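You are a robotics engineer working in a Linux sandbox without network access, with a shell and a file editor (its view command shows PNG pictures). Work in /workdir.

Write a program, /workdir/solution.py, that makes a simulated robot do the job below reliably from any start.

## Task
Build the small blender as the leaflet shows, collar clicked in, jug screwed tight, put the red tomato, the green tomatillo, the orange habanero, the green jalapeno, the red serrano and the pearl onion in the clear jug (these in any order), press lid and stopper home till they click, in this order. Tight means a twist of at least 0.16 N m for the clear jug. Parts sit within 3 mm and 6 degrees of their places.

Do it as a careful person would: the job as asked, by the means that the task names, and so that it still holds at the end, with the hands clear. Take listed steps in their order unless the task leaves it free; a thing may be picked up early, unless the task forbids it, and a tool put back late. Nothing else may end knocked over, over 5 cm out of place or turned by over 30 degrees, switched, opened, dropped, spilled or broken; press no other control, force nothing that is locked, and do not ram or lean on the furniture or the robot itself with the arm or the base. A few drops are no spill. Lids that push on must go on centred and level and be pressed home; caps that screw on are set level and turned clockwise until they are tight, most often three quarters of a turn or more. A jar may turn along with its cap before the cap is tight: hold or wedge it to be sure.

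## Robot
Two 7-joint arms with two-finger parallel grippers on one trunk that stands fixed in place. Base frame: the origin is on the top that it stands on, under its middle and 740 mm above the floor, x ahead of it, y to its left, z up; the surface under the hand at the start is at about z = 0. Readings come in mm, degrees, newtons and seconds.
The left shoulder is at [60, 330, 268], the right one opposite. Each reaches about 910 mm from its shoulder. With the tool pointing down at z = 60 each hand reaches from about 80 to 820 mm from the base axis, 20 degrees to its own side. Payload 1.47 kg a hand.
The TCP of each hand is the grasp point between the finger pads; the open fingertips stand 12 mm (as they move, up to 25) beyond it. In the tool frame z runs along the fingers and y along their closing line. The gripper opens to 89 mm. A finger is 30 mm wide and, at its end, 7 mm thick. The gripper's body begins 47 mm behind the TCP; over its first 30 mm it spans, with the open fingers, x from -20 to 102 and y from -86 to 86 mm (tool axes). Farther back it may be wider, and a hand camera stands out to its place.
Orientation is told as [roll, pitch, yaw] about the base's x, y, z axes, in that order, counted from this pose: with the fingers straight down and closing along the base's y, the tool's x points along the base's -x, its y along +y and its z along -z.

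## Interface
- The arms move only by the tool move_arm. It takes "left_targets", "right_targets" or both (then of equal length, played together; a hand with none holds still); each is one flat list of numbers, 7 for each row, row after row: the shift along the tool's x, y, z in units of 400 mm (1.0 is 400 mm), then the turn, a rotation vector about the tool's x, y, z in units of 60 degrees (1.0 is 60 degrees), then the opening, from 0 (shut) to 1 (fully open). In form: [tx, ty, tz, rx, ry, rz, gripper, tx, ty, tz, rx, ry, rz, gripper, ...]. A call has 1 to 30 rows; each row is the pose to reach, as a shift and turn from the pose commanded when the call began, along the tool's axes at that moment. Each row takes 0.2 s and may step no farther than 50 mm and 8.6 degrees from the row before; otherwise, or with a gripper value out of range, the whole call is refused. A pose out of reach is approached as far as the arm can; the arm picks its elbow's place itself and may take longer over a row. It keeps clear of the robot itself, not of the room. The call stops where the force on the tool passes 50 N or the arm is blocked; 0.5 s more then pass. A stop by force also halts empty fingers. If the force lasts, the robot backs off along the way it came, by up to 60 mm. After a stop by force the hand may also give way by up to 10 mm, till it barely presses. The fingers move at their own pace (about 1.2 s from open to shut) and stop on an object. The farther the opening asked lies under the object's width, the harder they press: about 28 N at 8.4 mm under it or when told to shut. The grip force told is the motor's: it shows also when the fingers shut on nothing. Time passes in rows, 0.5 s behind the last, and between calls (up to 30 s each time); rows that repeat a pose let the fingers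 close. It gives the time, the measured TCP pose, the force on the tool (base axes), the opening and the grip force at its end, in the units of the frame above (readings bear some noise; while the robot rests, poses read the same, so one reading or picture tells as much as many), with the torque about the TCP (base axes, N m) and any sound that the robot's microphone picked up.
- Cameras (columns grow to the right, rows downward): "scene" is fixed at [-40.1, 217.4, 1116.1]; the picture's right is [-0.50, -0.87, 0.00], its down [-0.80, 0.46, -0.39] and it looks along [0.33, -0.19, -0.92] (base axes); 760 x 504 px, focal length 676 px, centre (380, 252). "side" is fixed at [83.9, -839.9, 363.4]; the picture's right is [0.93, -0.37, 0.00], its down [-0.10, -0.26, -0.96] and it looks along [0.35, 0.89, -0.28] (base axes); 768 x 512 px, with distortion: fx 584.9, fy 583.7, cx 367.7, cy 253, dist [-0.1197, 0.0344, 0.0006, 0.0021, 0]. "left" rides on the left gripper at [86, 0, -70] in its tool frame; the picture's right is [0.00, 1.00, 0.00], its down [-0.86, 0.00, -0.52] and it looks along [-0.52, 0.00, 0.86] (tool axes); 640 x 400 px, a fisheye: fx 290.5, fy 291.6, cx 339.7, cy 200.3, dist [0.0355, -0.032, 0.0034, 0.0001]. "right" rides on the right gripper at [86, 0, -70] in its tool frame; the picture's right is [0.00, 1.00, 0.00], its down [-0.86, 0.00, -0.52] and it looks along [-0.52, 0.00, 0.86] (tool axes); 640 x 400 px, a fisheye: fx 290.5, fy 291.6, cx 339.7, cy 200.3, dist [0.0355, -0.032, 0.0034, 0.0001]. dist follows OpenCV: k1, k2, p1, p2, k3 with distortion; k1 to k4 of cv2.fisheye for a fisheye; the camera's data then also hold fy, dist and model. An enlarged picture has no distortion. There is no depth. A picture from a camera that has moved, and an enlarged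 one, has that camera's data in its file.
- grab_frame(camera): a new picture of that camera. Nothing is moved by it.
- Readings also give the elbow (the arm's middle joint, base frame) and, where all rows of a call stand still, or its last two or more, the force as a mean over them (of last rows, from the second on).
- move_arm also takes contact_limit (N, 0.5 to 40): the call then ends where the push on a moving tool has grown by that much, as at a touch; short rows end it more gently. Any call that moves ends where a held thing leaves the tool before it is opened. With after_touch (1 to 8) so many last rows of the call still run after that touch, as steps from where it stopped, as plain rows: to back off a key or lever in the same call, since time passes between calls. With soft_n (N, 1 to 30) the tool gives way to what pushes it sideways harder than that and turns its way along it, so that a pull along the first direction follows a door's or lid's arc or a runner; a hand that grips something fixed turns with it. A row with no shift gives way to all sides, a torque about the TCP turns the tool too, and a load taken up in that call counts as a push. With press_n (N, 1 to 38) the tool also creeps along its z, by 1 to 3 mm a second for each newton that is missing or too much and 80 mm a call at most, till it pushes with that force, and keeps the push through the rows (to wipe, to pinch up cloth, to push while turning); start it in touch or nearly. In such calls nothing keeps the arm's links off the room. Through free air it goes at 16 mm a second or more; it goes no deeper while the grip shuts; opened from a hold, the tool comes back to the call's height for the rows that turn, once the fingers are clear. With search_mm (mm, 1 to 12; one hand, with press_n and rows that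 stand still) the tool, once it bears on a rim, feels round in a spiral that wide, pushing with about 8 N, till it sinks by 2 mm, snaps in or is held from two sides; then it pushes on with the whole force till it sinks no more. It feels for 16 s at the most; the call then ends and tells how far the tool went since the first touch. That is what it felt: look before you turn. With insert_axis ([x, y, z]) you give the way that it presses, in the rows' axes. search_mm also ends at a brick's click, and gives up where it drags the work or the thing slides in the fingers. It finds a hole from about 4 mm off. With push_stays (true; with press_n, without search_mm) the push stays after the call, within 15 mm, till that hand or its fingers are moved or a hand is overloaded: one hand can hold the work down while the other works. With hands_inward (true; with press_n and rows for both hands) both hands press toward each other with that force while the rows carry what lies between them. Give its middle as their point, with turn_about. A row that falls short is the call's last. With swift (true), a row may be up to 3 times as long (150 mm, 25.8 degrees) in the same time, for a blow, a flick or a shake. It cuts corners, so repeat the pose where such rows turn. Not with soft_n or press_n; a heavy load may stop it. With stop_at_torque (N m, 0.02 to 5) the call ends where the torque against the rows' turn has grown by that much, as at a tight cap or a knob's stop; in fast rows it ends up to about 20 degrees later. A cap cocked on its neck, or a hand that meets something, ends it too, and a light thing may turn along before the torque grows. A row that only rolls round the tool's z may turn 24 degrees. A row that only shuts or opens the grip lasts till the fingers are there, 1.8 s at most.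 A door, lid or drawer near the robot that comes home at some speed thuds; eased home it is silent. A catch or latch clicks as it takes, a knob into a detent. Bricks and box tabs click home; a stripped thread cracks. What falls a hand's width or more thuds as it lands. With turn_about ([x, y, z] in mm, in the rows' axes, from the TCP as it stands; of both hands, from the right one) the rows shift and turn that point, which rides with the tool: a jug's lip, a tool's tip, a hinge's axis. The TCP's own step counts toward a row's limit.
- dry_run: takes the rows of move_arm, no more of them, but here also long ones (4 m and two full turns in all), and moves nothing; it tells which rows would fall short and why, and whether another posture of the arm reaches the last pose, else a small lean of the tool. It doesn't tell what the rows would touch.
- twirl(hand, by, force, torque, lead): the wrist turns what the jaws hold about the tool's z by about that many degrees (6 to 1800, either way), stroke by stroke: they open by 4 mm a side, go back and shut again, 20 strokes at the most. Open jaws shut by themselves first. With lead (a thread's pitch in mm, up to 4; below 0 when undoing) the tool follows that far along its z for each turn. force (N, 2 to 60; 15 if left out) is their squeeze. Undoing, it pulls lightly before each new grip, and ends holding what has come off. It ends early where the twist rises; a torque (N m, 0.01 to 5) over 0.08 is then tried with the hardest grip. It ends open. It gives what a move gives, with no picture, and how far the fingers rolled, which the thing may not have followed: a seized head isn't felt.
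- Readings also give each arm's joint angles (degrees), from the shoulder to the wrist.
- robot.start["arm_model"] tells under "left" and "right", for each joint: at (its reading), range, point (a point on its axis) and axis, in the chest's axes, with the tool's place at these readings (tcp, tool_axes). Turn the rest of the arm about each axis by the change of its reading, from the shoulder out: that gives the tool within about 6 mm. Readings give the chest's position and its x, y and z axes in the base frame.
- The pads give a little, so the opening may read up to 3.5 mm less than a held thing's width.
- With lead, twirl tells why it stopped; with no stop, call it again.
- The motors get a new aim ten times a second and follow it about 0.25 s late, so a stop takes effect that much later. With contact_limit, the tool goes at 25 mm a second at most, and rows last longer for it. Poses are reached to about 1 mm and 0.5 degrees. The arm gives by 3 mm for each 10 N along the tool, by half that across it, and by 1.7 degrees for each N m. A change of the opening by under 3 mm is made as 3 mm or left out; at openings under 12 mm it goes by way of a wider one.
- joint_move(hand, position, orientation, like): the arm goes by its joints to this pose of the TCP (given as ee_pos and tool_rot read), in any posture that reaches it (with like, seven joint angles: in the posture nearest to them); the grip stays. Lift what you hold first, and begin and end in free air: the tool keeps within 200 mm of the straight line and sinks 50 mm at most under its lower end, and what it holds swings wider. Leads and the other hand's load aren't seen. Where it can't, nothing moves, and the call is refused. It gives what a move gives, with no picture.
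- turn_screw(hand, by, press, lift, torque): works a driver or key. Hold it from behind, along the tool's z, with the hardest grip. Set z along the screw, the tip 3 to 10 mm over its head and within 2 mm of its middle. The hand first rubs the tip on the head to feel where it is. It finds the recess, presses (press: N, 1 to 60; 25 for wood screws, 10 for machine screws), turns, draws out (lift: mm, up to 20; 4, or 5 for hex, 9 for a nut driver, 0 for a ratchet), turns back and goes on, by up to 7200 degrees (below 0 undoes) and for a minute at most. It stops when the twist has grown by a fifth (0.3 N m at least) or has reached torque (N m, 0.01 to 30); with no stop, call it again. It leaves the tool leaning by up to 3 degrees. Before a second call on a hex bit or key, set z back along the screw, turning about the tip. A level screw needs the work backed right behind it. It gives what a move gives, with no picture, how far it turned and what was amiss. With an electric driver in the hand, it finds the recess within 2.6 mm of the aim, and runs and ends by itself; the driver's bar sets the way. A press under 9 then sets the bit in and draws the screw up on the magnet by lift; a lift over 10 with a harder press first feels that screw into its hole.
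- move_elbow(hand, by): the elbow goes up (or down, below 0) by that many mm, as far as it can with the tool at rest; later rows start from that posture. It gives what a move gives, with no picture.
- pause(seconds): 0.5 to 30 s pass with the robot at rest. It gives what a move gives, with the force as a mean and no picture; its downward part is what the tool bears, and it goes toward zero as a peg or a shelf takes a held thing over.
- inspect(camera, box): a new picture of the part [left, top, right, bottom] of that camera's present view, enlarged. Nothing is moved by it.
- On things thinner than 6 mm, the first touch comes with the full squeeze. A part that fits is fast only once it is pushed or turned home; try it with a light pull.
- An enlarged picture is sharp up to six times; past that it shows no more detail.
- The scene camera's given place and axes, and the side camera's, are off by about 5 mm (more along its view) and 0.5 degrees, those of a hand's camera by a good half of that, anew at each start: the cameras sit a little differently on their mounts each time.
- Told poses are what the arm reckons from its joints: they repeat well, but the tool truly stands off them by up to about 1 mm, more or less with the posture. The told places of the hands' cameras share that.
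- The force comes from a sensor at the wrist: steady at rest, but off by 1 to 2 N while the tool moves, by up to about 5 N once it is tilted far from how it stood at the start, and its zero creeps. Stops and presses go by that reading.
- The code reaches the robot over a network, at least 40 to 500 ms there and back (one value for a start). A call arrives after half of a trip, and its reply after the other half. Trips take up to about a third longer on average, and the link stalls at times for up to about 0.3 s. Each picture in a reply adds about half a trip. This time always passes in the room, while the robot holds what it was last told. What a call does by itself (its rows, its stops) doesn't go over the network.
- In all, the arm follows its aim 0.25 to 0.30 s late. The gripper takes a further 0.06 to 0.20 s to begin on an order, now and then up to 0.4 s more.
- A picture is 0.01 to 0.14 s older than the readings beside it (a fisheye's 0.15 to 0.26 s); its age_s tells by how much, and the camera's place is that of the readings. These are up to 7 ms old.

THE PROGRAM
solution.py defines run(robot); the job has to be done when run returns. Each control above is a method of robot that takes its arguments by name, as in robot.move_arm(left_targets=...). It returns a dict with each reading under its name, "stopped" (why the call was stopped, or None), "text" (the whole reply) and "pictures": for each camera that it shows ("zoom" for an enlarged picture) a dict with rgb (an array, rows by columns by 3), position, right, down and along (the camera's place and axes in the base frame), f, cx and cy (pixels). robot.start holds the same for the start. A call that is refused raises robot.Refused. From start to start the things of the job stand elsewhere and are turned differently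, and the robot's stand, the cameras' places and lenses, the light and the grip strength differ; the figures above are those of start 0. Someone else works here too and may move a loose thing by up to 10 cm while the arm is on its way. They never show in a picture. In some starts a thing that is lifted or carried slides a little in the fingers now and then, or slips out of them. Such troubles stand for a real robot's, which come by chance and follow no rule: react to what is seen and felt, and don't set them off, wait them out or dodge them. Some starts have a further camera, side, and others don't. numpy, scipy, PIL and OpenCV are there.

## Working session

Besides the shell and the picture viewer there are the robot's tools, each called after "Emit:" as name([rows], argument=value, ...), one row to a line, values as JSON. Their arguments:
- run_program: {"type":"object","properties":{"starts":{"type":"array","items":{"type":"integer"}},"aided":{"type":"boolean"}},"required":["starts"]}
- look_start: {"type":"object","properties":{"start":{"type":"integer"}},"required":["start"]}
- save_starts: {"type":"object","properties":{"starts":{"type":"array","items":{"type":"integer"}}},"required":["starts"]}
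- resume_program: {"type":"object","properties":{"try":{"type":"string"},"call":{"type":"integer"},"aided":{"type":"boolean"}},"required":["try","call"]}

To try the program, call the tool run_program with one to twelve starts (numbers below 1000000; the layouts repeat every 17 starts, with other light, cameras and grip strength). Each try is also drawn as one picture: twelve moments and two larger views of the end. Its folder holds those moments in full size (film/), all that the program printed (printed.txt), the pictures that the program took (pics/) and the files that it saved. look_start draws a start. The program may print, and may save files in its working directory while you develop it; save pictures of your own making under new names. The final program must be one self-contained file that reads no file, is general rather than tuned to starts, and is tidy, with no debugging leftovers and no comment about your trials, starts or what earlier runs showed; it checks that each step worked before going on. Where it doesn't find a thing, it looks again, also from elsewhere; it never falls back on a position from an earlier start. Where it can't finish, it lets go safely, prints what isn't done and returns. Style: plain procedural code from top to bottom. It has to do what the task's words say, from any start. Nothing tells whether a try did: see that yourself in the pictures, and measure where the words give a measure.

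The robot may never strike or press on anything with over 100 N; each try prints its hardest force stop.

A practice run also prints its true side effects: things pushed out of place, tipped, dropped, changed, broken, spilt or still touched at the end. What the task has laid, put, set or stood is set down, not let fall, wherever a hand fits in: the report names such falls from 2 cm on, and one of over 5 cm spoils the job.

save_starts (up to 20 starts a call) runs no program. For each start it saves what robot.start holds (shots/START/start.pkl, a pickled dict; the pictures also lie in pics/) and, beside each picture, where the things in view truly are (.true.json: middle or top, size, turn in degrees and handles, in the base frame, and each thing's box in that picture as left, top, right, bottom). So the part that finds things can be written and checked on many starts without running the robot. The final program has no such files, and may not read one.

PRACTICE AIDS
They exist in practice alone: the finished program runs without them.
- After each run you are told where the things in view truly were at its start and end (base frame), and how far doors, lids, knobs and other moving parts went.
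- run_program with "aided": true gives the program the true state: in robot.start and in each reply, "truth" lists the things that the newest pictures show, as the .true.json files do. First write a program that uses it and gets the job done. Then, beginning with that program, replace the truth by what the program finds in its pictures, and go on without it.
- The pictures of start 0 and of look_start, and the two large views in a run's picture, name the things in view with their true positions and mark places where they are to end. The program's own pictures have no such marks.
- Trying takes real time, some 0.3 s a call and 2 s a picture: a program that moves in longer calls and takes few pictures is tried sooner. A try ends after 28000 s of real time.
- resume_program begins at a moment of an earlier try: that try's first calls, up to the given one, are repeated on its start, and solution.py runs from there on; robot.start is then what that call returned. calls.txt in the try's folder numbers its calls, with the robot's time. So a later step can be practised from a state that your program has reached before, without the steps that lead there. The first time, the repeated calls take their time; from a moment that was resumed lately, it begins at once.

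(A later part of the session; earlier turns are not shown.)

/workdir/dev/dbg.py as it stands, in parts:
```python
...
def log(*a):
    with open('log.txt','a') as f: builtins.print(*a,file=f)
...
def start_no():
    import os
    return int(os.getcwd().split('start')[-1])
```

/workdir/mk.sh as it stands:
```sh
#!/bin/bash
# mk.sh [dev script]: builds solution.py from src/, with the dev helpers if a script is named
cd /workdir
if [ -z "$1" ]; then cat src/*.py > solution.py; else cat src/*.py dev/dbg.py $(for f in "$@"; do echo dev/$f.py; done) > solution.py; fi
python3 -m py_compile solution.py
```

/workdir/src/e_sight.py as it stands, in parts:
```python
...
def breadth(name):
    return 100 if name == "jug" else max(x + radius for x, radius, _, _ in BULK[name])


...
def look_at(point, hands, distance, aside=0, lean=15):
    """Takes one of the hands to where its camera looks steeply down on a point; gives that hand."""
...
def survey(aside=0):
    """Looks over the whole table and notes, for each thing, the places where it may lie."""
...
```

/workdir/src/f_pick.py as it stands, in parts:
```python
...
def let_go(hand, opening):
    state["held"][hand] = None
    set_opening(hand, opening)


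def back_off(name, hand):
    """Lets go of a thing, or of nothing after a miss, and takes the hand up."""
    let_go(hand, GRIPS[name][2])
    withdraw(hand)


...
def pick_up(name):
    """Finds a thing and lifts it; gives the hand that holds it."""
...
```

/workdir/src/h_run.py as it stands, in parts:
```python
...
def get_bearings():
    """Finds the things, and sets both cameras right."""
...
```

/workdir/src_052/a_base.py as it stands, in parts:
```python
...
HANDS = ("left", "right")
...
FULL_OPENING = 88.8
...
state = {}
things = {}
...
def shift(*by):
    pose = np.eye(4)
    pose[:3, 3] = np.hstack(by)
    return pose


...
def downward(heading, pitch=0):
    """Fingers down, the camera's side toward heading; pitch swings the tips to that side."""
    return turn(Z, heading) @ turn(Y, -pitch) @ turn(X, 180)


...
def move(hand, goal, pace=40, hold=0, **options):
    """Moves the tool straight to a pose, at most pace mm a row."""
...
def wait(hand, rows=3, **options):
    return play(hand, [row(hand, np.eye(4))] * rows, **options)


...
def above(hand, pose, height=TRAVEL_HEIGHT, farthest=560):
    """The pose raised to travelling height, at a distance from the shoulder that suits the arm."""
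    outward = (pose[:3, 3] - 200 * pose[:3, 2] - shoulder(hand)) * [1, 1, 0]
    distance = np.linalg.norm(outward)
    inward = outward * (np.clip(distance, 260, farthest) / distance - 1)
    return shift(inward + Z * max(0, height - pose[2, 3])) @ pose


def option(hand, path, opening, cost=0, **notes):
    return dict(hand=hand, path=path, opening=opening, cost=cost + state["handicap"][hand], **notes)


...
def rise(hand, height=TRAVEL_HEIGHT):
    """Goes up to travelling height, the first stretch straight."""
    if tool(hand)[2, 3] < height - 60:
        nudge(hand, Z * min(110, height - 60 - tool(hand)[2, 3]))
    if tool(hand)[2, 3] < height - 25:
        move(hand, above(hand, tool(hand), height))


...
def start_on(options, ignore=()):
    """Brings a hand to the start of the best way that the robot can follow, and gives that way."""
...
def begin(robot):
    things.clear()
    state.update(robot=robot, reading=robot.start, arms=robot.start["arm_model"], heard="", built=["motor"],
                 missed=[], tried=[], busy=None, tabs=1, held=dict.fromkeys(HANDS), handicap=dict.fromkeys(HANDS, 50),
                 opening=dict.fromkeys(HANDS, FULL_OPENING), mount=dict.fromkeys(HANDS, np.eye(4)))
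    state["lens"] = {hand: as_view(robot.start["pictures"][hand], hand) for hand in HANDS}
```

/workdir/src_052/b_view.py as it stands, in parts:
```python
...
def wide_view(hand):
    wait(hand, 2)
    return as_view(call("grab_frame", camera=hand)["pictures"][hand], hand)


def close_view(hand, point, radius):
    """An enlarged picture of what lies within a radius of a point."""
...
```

View /workdir/my/m1.png

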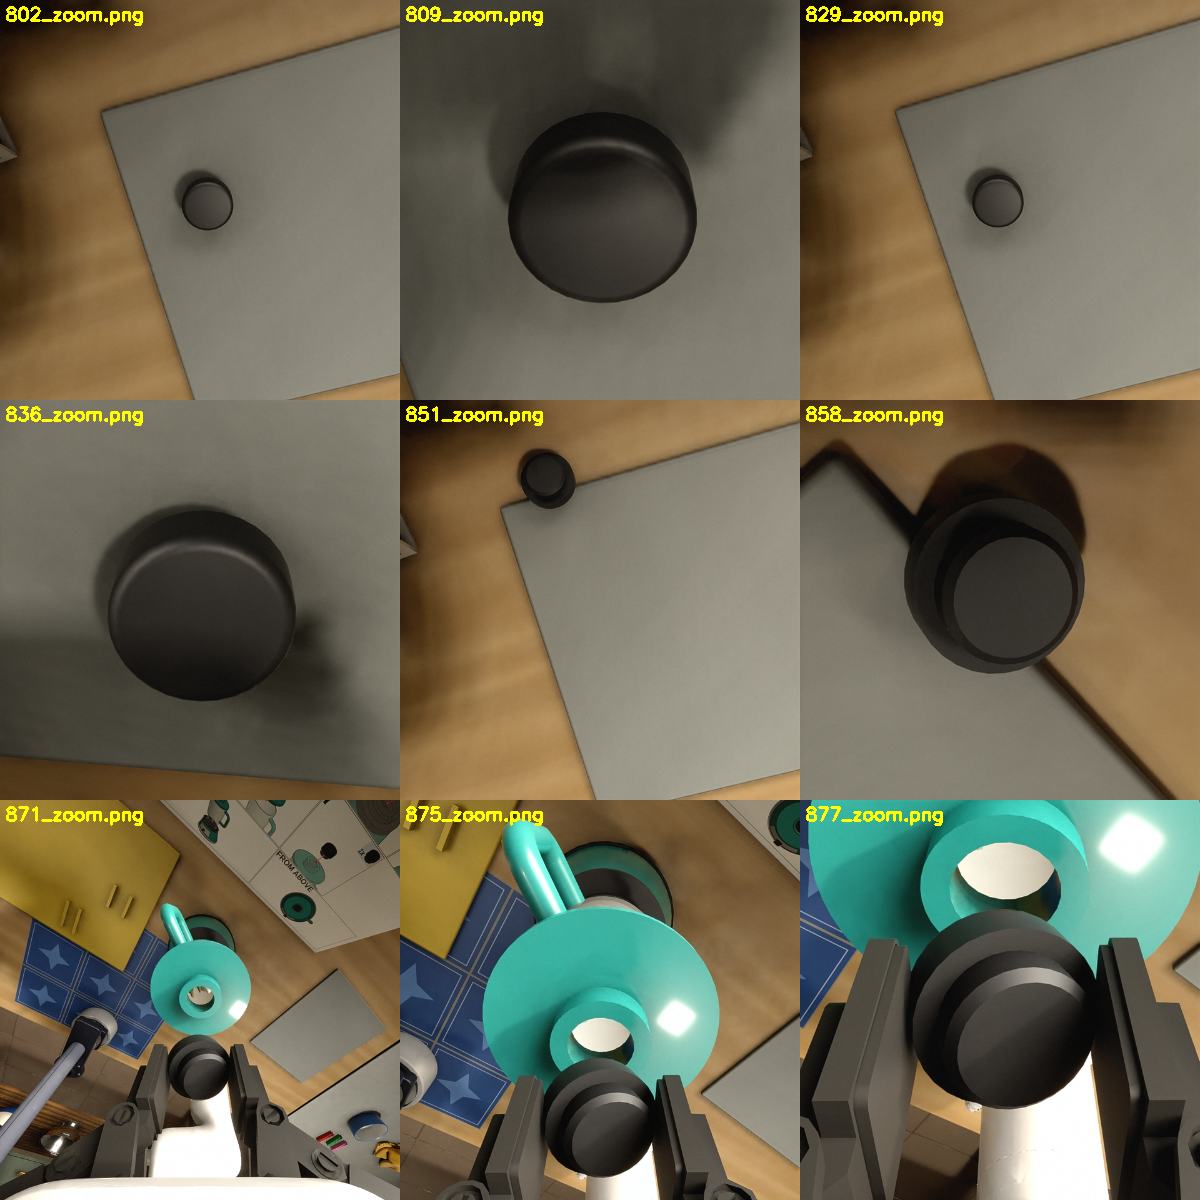

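```bash
cd /workdir && cat dev/dbg.py; for d in runs/0[3-5][0-9]_start*; do [ -f $d/log.txt ] || continue; if grep -q "thud" $d/log.txt; then echo "== $d"; grep -A8 "heard=.*thud" $d/log.txt | grep -E "BACKOFF|measure" | cut -c1-170 | sed 's/  */ /g' | awk '/BACKOFF/{print;n=0;next} n<1{print;n++}'; fi; done 2>/dev/null | head -130
```

```text
# ======== dev only
import sys,pickle,time
sys.path.insert(0,'/workdir/dev')
from gt import true_poses, truth_file, TN
np.set_printoptions(precision=2,suppress=True,linewidth=200)
import builtins
def log(*a):
    with open('log.txt','a') as f: builtins.print(*a,file=f)
LOG=[]; TRUE={}; TAG=['']; RAW={}
_call=call
DRIFT={}; VERB=[0]
class _Proxy:
    def __init__(s,r): s.r=r; s.Refused=r.Refused; s.start=r.start
    def __getattr__(s,name):
        def f(**k):
            r=getattr(s.r,name)(**k)
            t=r.get('truth')
            if t:
                t=t['things'] if isinstance(t,dict) else t
                TRUE.update(true_poses(t)); RAW.update({TN.get(x['name'],x['name']):x for x in t}); now={TN.get(x['name']) for x in t}
            if 'left_ee_pos' not in r: return r
            state['reading']=r
            quiet=r['stopped'] and (('contact_limit' in k and 'force on th' in r['stopped']) or ('left the tool' in r['stopped'] and not any(state['held'].values())))
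            if (r['stopped'] and not quiet) or 'out of reach' in r['text'] or r.get('heard'):
                log(f"      [{name} t={r['time_s']} stop={str(r['stopped'])[:70]} reach={'out of reach' in r['text']} heard={r.get('heard')}]")
            for h in HANDS:
                if not state['held'][h]: continue
                n=state['held'][h][0]
                if not t or n not in now: continue
                rel=carry(np.linalg.inv(tool(h)),RAW[n]['centre']); key=(h,n,id(state['origin']))
                if key not in DRIFT: DRIFT[key]=REL0.get(h,rel)
                if np.linalg.norm(rel-DRIFT[key])>(3.5 if n=='jug' else 1.9) or VERB[0]:
                    log(f"{r['time_s']:6.0f}       DRIFT {n} {name} {TAG[-1]} z={tool(h)[2,3]:.0f} by {(rel-DRIFT[key]).round(1)} w={read(h,'grip_width')} f={read(h,'grasp_force')}"); DRIFT[key]=rel
            return r
        return f
REL0={}
_has_hold=has_hold
def has_hold(hand,name):
    if not state['held'][hand] and name in RAW: REL0[hand]=carry(np.linalg.inv(tool(hand)),RAW[name]['centre']); log(f"{state['reading']['time_s']:6.0f}       gripped {name} w={read(hand,'grip_width')} f={read(hand,'grasp_force')} rel {REL0[hand].round(1)}")
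    return _has_hold(hand,name)
def call(name,**k):
    if not isinstance(state['robot'],_Proxy): state['robot']=_Proxy(state['robot'])
    return _call(name,**k)
def keep(v,tag,**k):
    d=dict(v); d['rgb']=cv2.imencode('.png',np.ascontiguousarray(v['rgb']))[1]; d.update(tag=tag,true=dict(TRUE),raw=dict(RAW),mount=state['mount'][v['hand']].copy(),width=float(read(v['hand'],'grip_width')),**k)
    with open('views.pkl','ab') as f: pickle.dump(d,f)
    return v
def start_no():
    import os
    return int(os.getcwd().split('start')[-1])
== runs/039_start6
== runs/044_start28
== runs/045_start0
BACKOFF 43.2 gasket [290.7 281. 400.3] 0.0 23.1 TRUE gasket [281.0, 309.0, 16.0] yaw 7.0 tilt 16 z [7.0, 26.0]
== runs/045_start24
BACKOFF 234.9 tomato [ 311.7 -645.3 166.2] 29.2 0.1 TRUE tomato [318.0, -639.0, 26.0] yaw -125.0 tilt 4 z [5.0, 46.0]
== runs/045_start25
BACKOFF 534.8 tomatillo [ 240.5 -505.6 251.3] 23.6 0.0 TRUE tomatillo [250.0, -503.0, 23.0] yaw 138.0 tilt 4 z [6.0, 40.0]
== runs/045_start29
BACKOFF 93.6 gasket [ 297.9 -529. 397.9] 0.0 23.1 TRUE gasket [401.0, 75.0, 370.0] yaw -115.0 tilt 13 z [362.0, 379.0]
== runs/045_start43
BACKOFF 129.8 gasket [321. -26.9 395.6] 0.0 22.8 TRUE gasket [-159.0, 44.0, -106.0] yaw -115.0 tilt 53 z [-132.0, -79.0]
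== runs/048_start27
BACKOFF 985.2 lid [ 487.4 -595.8 399.2] 0.0 23.6 TRUE lid [492.0, -598.0, 22.0] yaw 12.0 tilt 0 z [8.0, 36.0]
 994 measure lid: #69 sup 0.90 err [-0.39 0.1 0.5 ] tilt 0.6/0
== runs/048_start29
BACKOFF 257.8 gasket [355.8 173.4 265.8] 0.0 20.0 TRUE gasket [323.0, 204.0, 10.0] yaw -122.0 tilt 0 z [8.0, 12.0]
 272 measure gasket: #27 sup 0.88 err [ 0.07 -0.54 0.53] tilt 1.4/0
BACKOFF 292.3 gasket [301.2 209.1 38.3] 14.0 0.1 TRUE gasket [323.0, 205.0, 10.0] yaw -122.0 tilt 0 z [8.0, 12.0]
== runs/049_start106
BACKOFF 128.0 collar [329.4 199.7 272.2] 23.2 1.2 TRUE collar [325.0, 193.0, 17.0] yaw -126.0 tilt 12 z [-3.0, 36.0]
 138 measure collar: #17 sup 0.86 err [ 0.93 -0.07 -1.32] tilt 11.4/12 yaw -54
== runs/049_start116
BACKOFF 1092.0 stopper [ 272.3 -166.4 280. ] 0.0 15.8 TRUE stopper [148.0, -121.0, 12.0] yaw 64.0 tilt 0 z [0.0, 24.0]
 1135 measure stopper: #96 sup 0.78 err [-1.08 3.67 7.17] tilt 6.9/0
== runs/049_start141
BACKOFF 952.5 lid [ 384.7 -648.1 281.2] 30.4 1.4 TRUE lid [384.0, -649.0, 22.0] yaw -117.0 tilt 0 z [8.0, 36.0]
 960 measure lid: #74 sup 0.93 err [-1.45 0.68 0.55] tilt 0.2/0
== runs/050_start163
BACKOFF 332.6 gasket [371.8 -66.8 266.4] 0.0 21.1 TRUE gasket [349.0, 10.0, 15.0] yaw 129.0 tilt 165 z [4.0, 26.0]
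 343 measure gasket: #29 sup 0.82 err [-1.15 -3.28 -1.31] tilt 16.3/165
== runs/051_start172
BACKOFF 127.3 collar [417.5 61.2 270.5] 53.0 1.1 TRUE collar [427.0, 58.0, 25.0] yaw 70.0 tilt 33 z [-5.0, 56.0]
 137 measure collar: #17 sup 0.30 err [-3.24 5. -9.56] tilt 5.5/125 yaw 75
== runs/051_start190
BACKOFF 217.6 rotor [378.2 -38.6 269.7] 0.0 20.2 TRUE rotor [379.0, -38.0, 28.0] yaw -93.0 tilt 0 z [9.0, 46.0]
 228 measure rotor: #22 sup 0.86 err [ 0.22 1.85 -0.01] tilt 0.9/0
```

```bash
cd /workdir && cat dev/gt.py | head -50; cat dev/ds.py; cat > dev/f1.py <<'E'
# dev: gathers pictures of tumbled parts
_grips=grips
def tumble(name,rng):
    hand=pick_up(name); o=state['origin'][:3,3]
    pitch=rng.choice([75,85,95]); z=rng.uniform(110,170)
    xy=o[:2]+rng.uniform(-25,25,2)
    opts=[]
    for h in range(0,360,15):
        P=shift(xy,z)@downward(h,pitch); opts.append(option(hand,[above(hand,P,330),P],60))
    w=start_on(opts)
    if w: move(hand,w['path'][1])
    let_go(hand,FULL_OPENING); wait(hand,10); rise(hand); wide_view(hand)
    log('TUMBLED',name,bool(w),pitch,_tr(name))
def run(robot):
    global grips
    begin(robot); get_bearings(); rng=np.random.default_rng(start_no())
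    grips=lambda n:[(g,c+ (0 if np.cross(g[:3,1],g[:3,2])[2]<-0.3 else 20)) for g,c in _grips(n)]
    for name in ('collar','rotor','stopper'):
        try:
            for k in range(3):
                state['tried'].clear()
                try: tumble(name,rng)
                except Slipped:
                    back_off(name,next(h for h in HANDS if state['held'][h]))
                p=np.array(RAW[name]['centre'],float)
                hand=look_at(p,HANDS,420); wide_view(hand); p=np.array(RAW[name]['centre'],float)
                state['spotted'][name]=[(2,shift(p))]
                if RAW[name]['tilt']>45: break
            things[name]=shift(p[:2],8)
            for aside in 0,50:
                hand=look_at(p,HANDS,420,aside)
                TAG.append('far '+name); close_view(hand,p+[*rng.uniform(-40,40,2),0],110+breadth(name)+15); TAG.pop()
            for aside,lean in (-60,5),(0,15),(60,5):
                hand=look_at(p,HANDS,190,aside,lean)
                TAG.append('near '+name); close_view(hand,p,breadth(name)+22); TAG.pop()
        except Exception: log(traceback.format_exc())
    survey()
E
./mk.sh log f1
```

```text
# truth -> part poses (dev only)
import json,glob,numpy as np
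from scipy.spatial.transform import Rotation as _R
TN={'teal motor unit':'motor','black jug collar':'collar','steel rotor':'rotor','red gasket':'gasket','clear jug':'jug','teal jug lid':'lid','black lid stopper':'stopper','red tomato':'tomato','green tomatillo':'tomatillo','orange habanero':'habanero','green jalapeno':'jalapeno','red serrano':'serrano','pearl onion':'onion','blender leaflet':'leaflet','yellow prep board':'board'}
def _rot(ax,a): return _R.from_rotvec(np.array(ax,float)*a,degrees=True).as_matrix()
def truth_file(n):
    return [t for f in glob.glob(f'/workdir/shots/{n%17}/pics/*.true.json') for t in json.load(open(f))['things']]
def true_poses(lst):
    out={}
    for t in lst:
        if t['name'] not in TN or 'centre' not in t: continue
        n=TN[t['name']]; c=np.array(t['centre'],float); P=np.eye(4); R=_rot([0,0,1],t['yaw'])
        if n=='jug':
            if t['tilt']>45: R=_rot([0,0,1],t['yaw']+2)@_rot([1,0,0],t['tilt'])@_rot([0,0,1],-25)
            c=c-R@[22.7,0,75]
        elif n=='motor': c=c+R@[0,3.5,0]; c[2]=0
        else: c[2]-=t['size'][2]/2
        P[:3,:3]=R; P[:3,3]=c; out[n]=P
    return out
import sys,glob,pickle,cv2,numpy as np,re
sys.path.insert(0,'/workdir/dev')
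_src=''.join(open(f).read() for f in sorted(glob.glob('/workdir/src/*.py')))
exec(compile(_src,'src','exec'))
from gt import *
np.set_printoptions(precision=2,suppress=True,linewidth=200)
class _R0: start=pickle.load(open('/workdir/shots/1/start.pkl','rb'))
begin(_R0)
def load(run,tag=None):
    out=[]
    with open(f'{run}/views.pkl','rb') as f:
        while True:
            try: v=pickle.load(f)
            except EOFError: break
            if tag and not re.match(tag,v['tag']): continue
            v['rgb']=cv2.imdecode(v['rgb'],1); v['run']=run; v['start']=int(run.split('start')[-1]); out.append(v)
    return out
def runs(a,b=None): return [r for r in sorted(glob.glob('/workdir/runs/*_start*')) if a<=int(r.split('/')[-1].split('_')[0])<=(b or a) and glob.glob(r+'/views.pkl')]
def sheet(ims,out,cols=6,w=320,h=None,labels=None):
    h=h or w; T=[]
    for k,i in enumerate(ims):
        if i.ndim==2: i=np.dstack([i]*3)
        i=np.ascontiguousarray(np.clip(i,0,255).astype(np.uint8)); s=min(w/i.shape[1],h/i.shape[0]); i=cv2.resize(i,None,fx=s,fy=s,interpolation=cv2.INTER_AREA)
        c=np.zeros((h,w,3),np.uint8); c[:i.shape[0],:i.shape[1]]=i[:h,:w]
        if labels: cv2.putText(c,str(labels[k]),(3,13),0,0.45,(0,0,0),3); cv2.putText(c,str(labels[k]),(3,13),0,0.45,(255,255,0),1)
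        T.append(c)
    while len(T)%cols: T.append(np.zeros_like(T[0]))
    cv2.imwrite('/workdir/my/'+out,np.vstack([np.hstack(T[i:i+cols]) for i in range(0,len(T),cols)])[...,::-1])
def draw(v,name,pose,gamma=0.65,img=None):
    im=np.ascontiguousarray((255*(v['rgb']/255.)**gamma).astype(np.uint8)) if img is None else img
    P,T,W=visible_edges(name,pose,v)
    for p,w in zip(project(v,carry(pose,P)),W):
        if w>0 and np.all(abs(p)<3000): cv2.circle(im,(int(p[0]*8),int(p[1]*8)),10,(255,0,255),-1,cv2.LINE_AA,3)
    return im
def reset():
    for h in HANDS: state['mount'][h]=np.eye(4)
def mvals(h,v):
    seat=shift(v['camera'][:3,3]); M=np.linalg.inv(seat)@state['mount'][h]@seat
    return np.r_[M[:3,3],rotation_of(M)]
RUN={int(r.split('start')[-1]):r for r in runs(32,34)}
import os
MO=pickle.load(open('/workdir/my/mounts.pkl','rb')) if os.path.exists('/workdir/my/mounts.pkl') else {}
def use(v):
    state['mount'][v['hand']]=v['mount'] if not np.allclose(v['mount'],np.eye(4)) else MO.get((v['start'],v['hand']),np.eye(4)); return v
```

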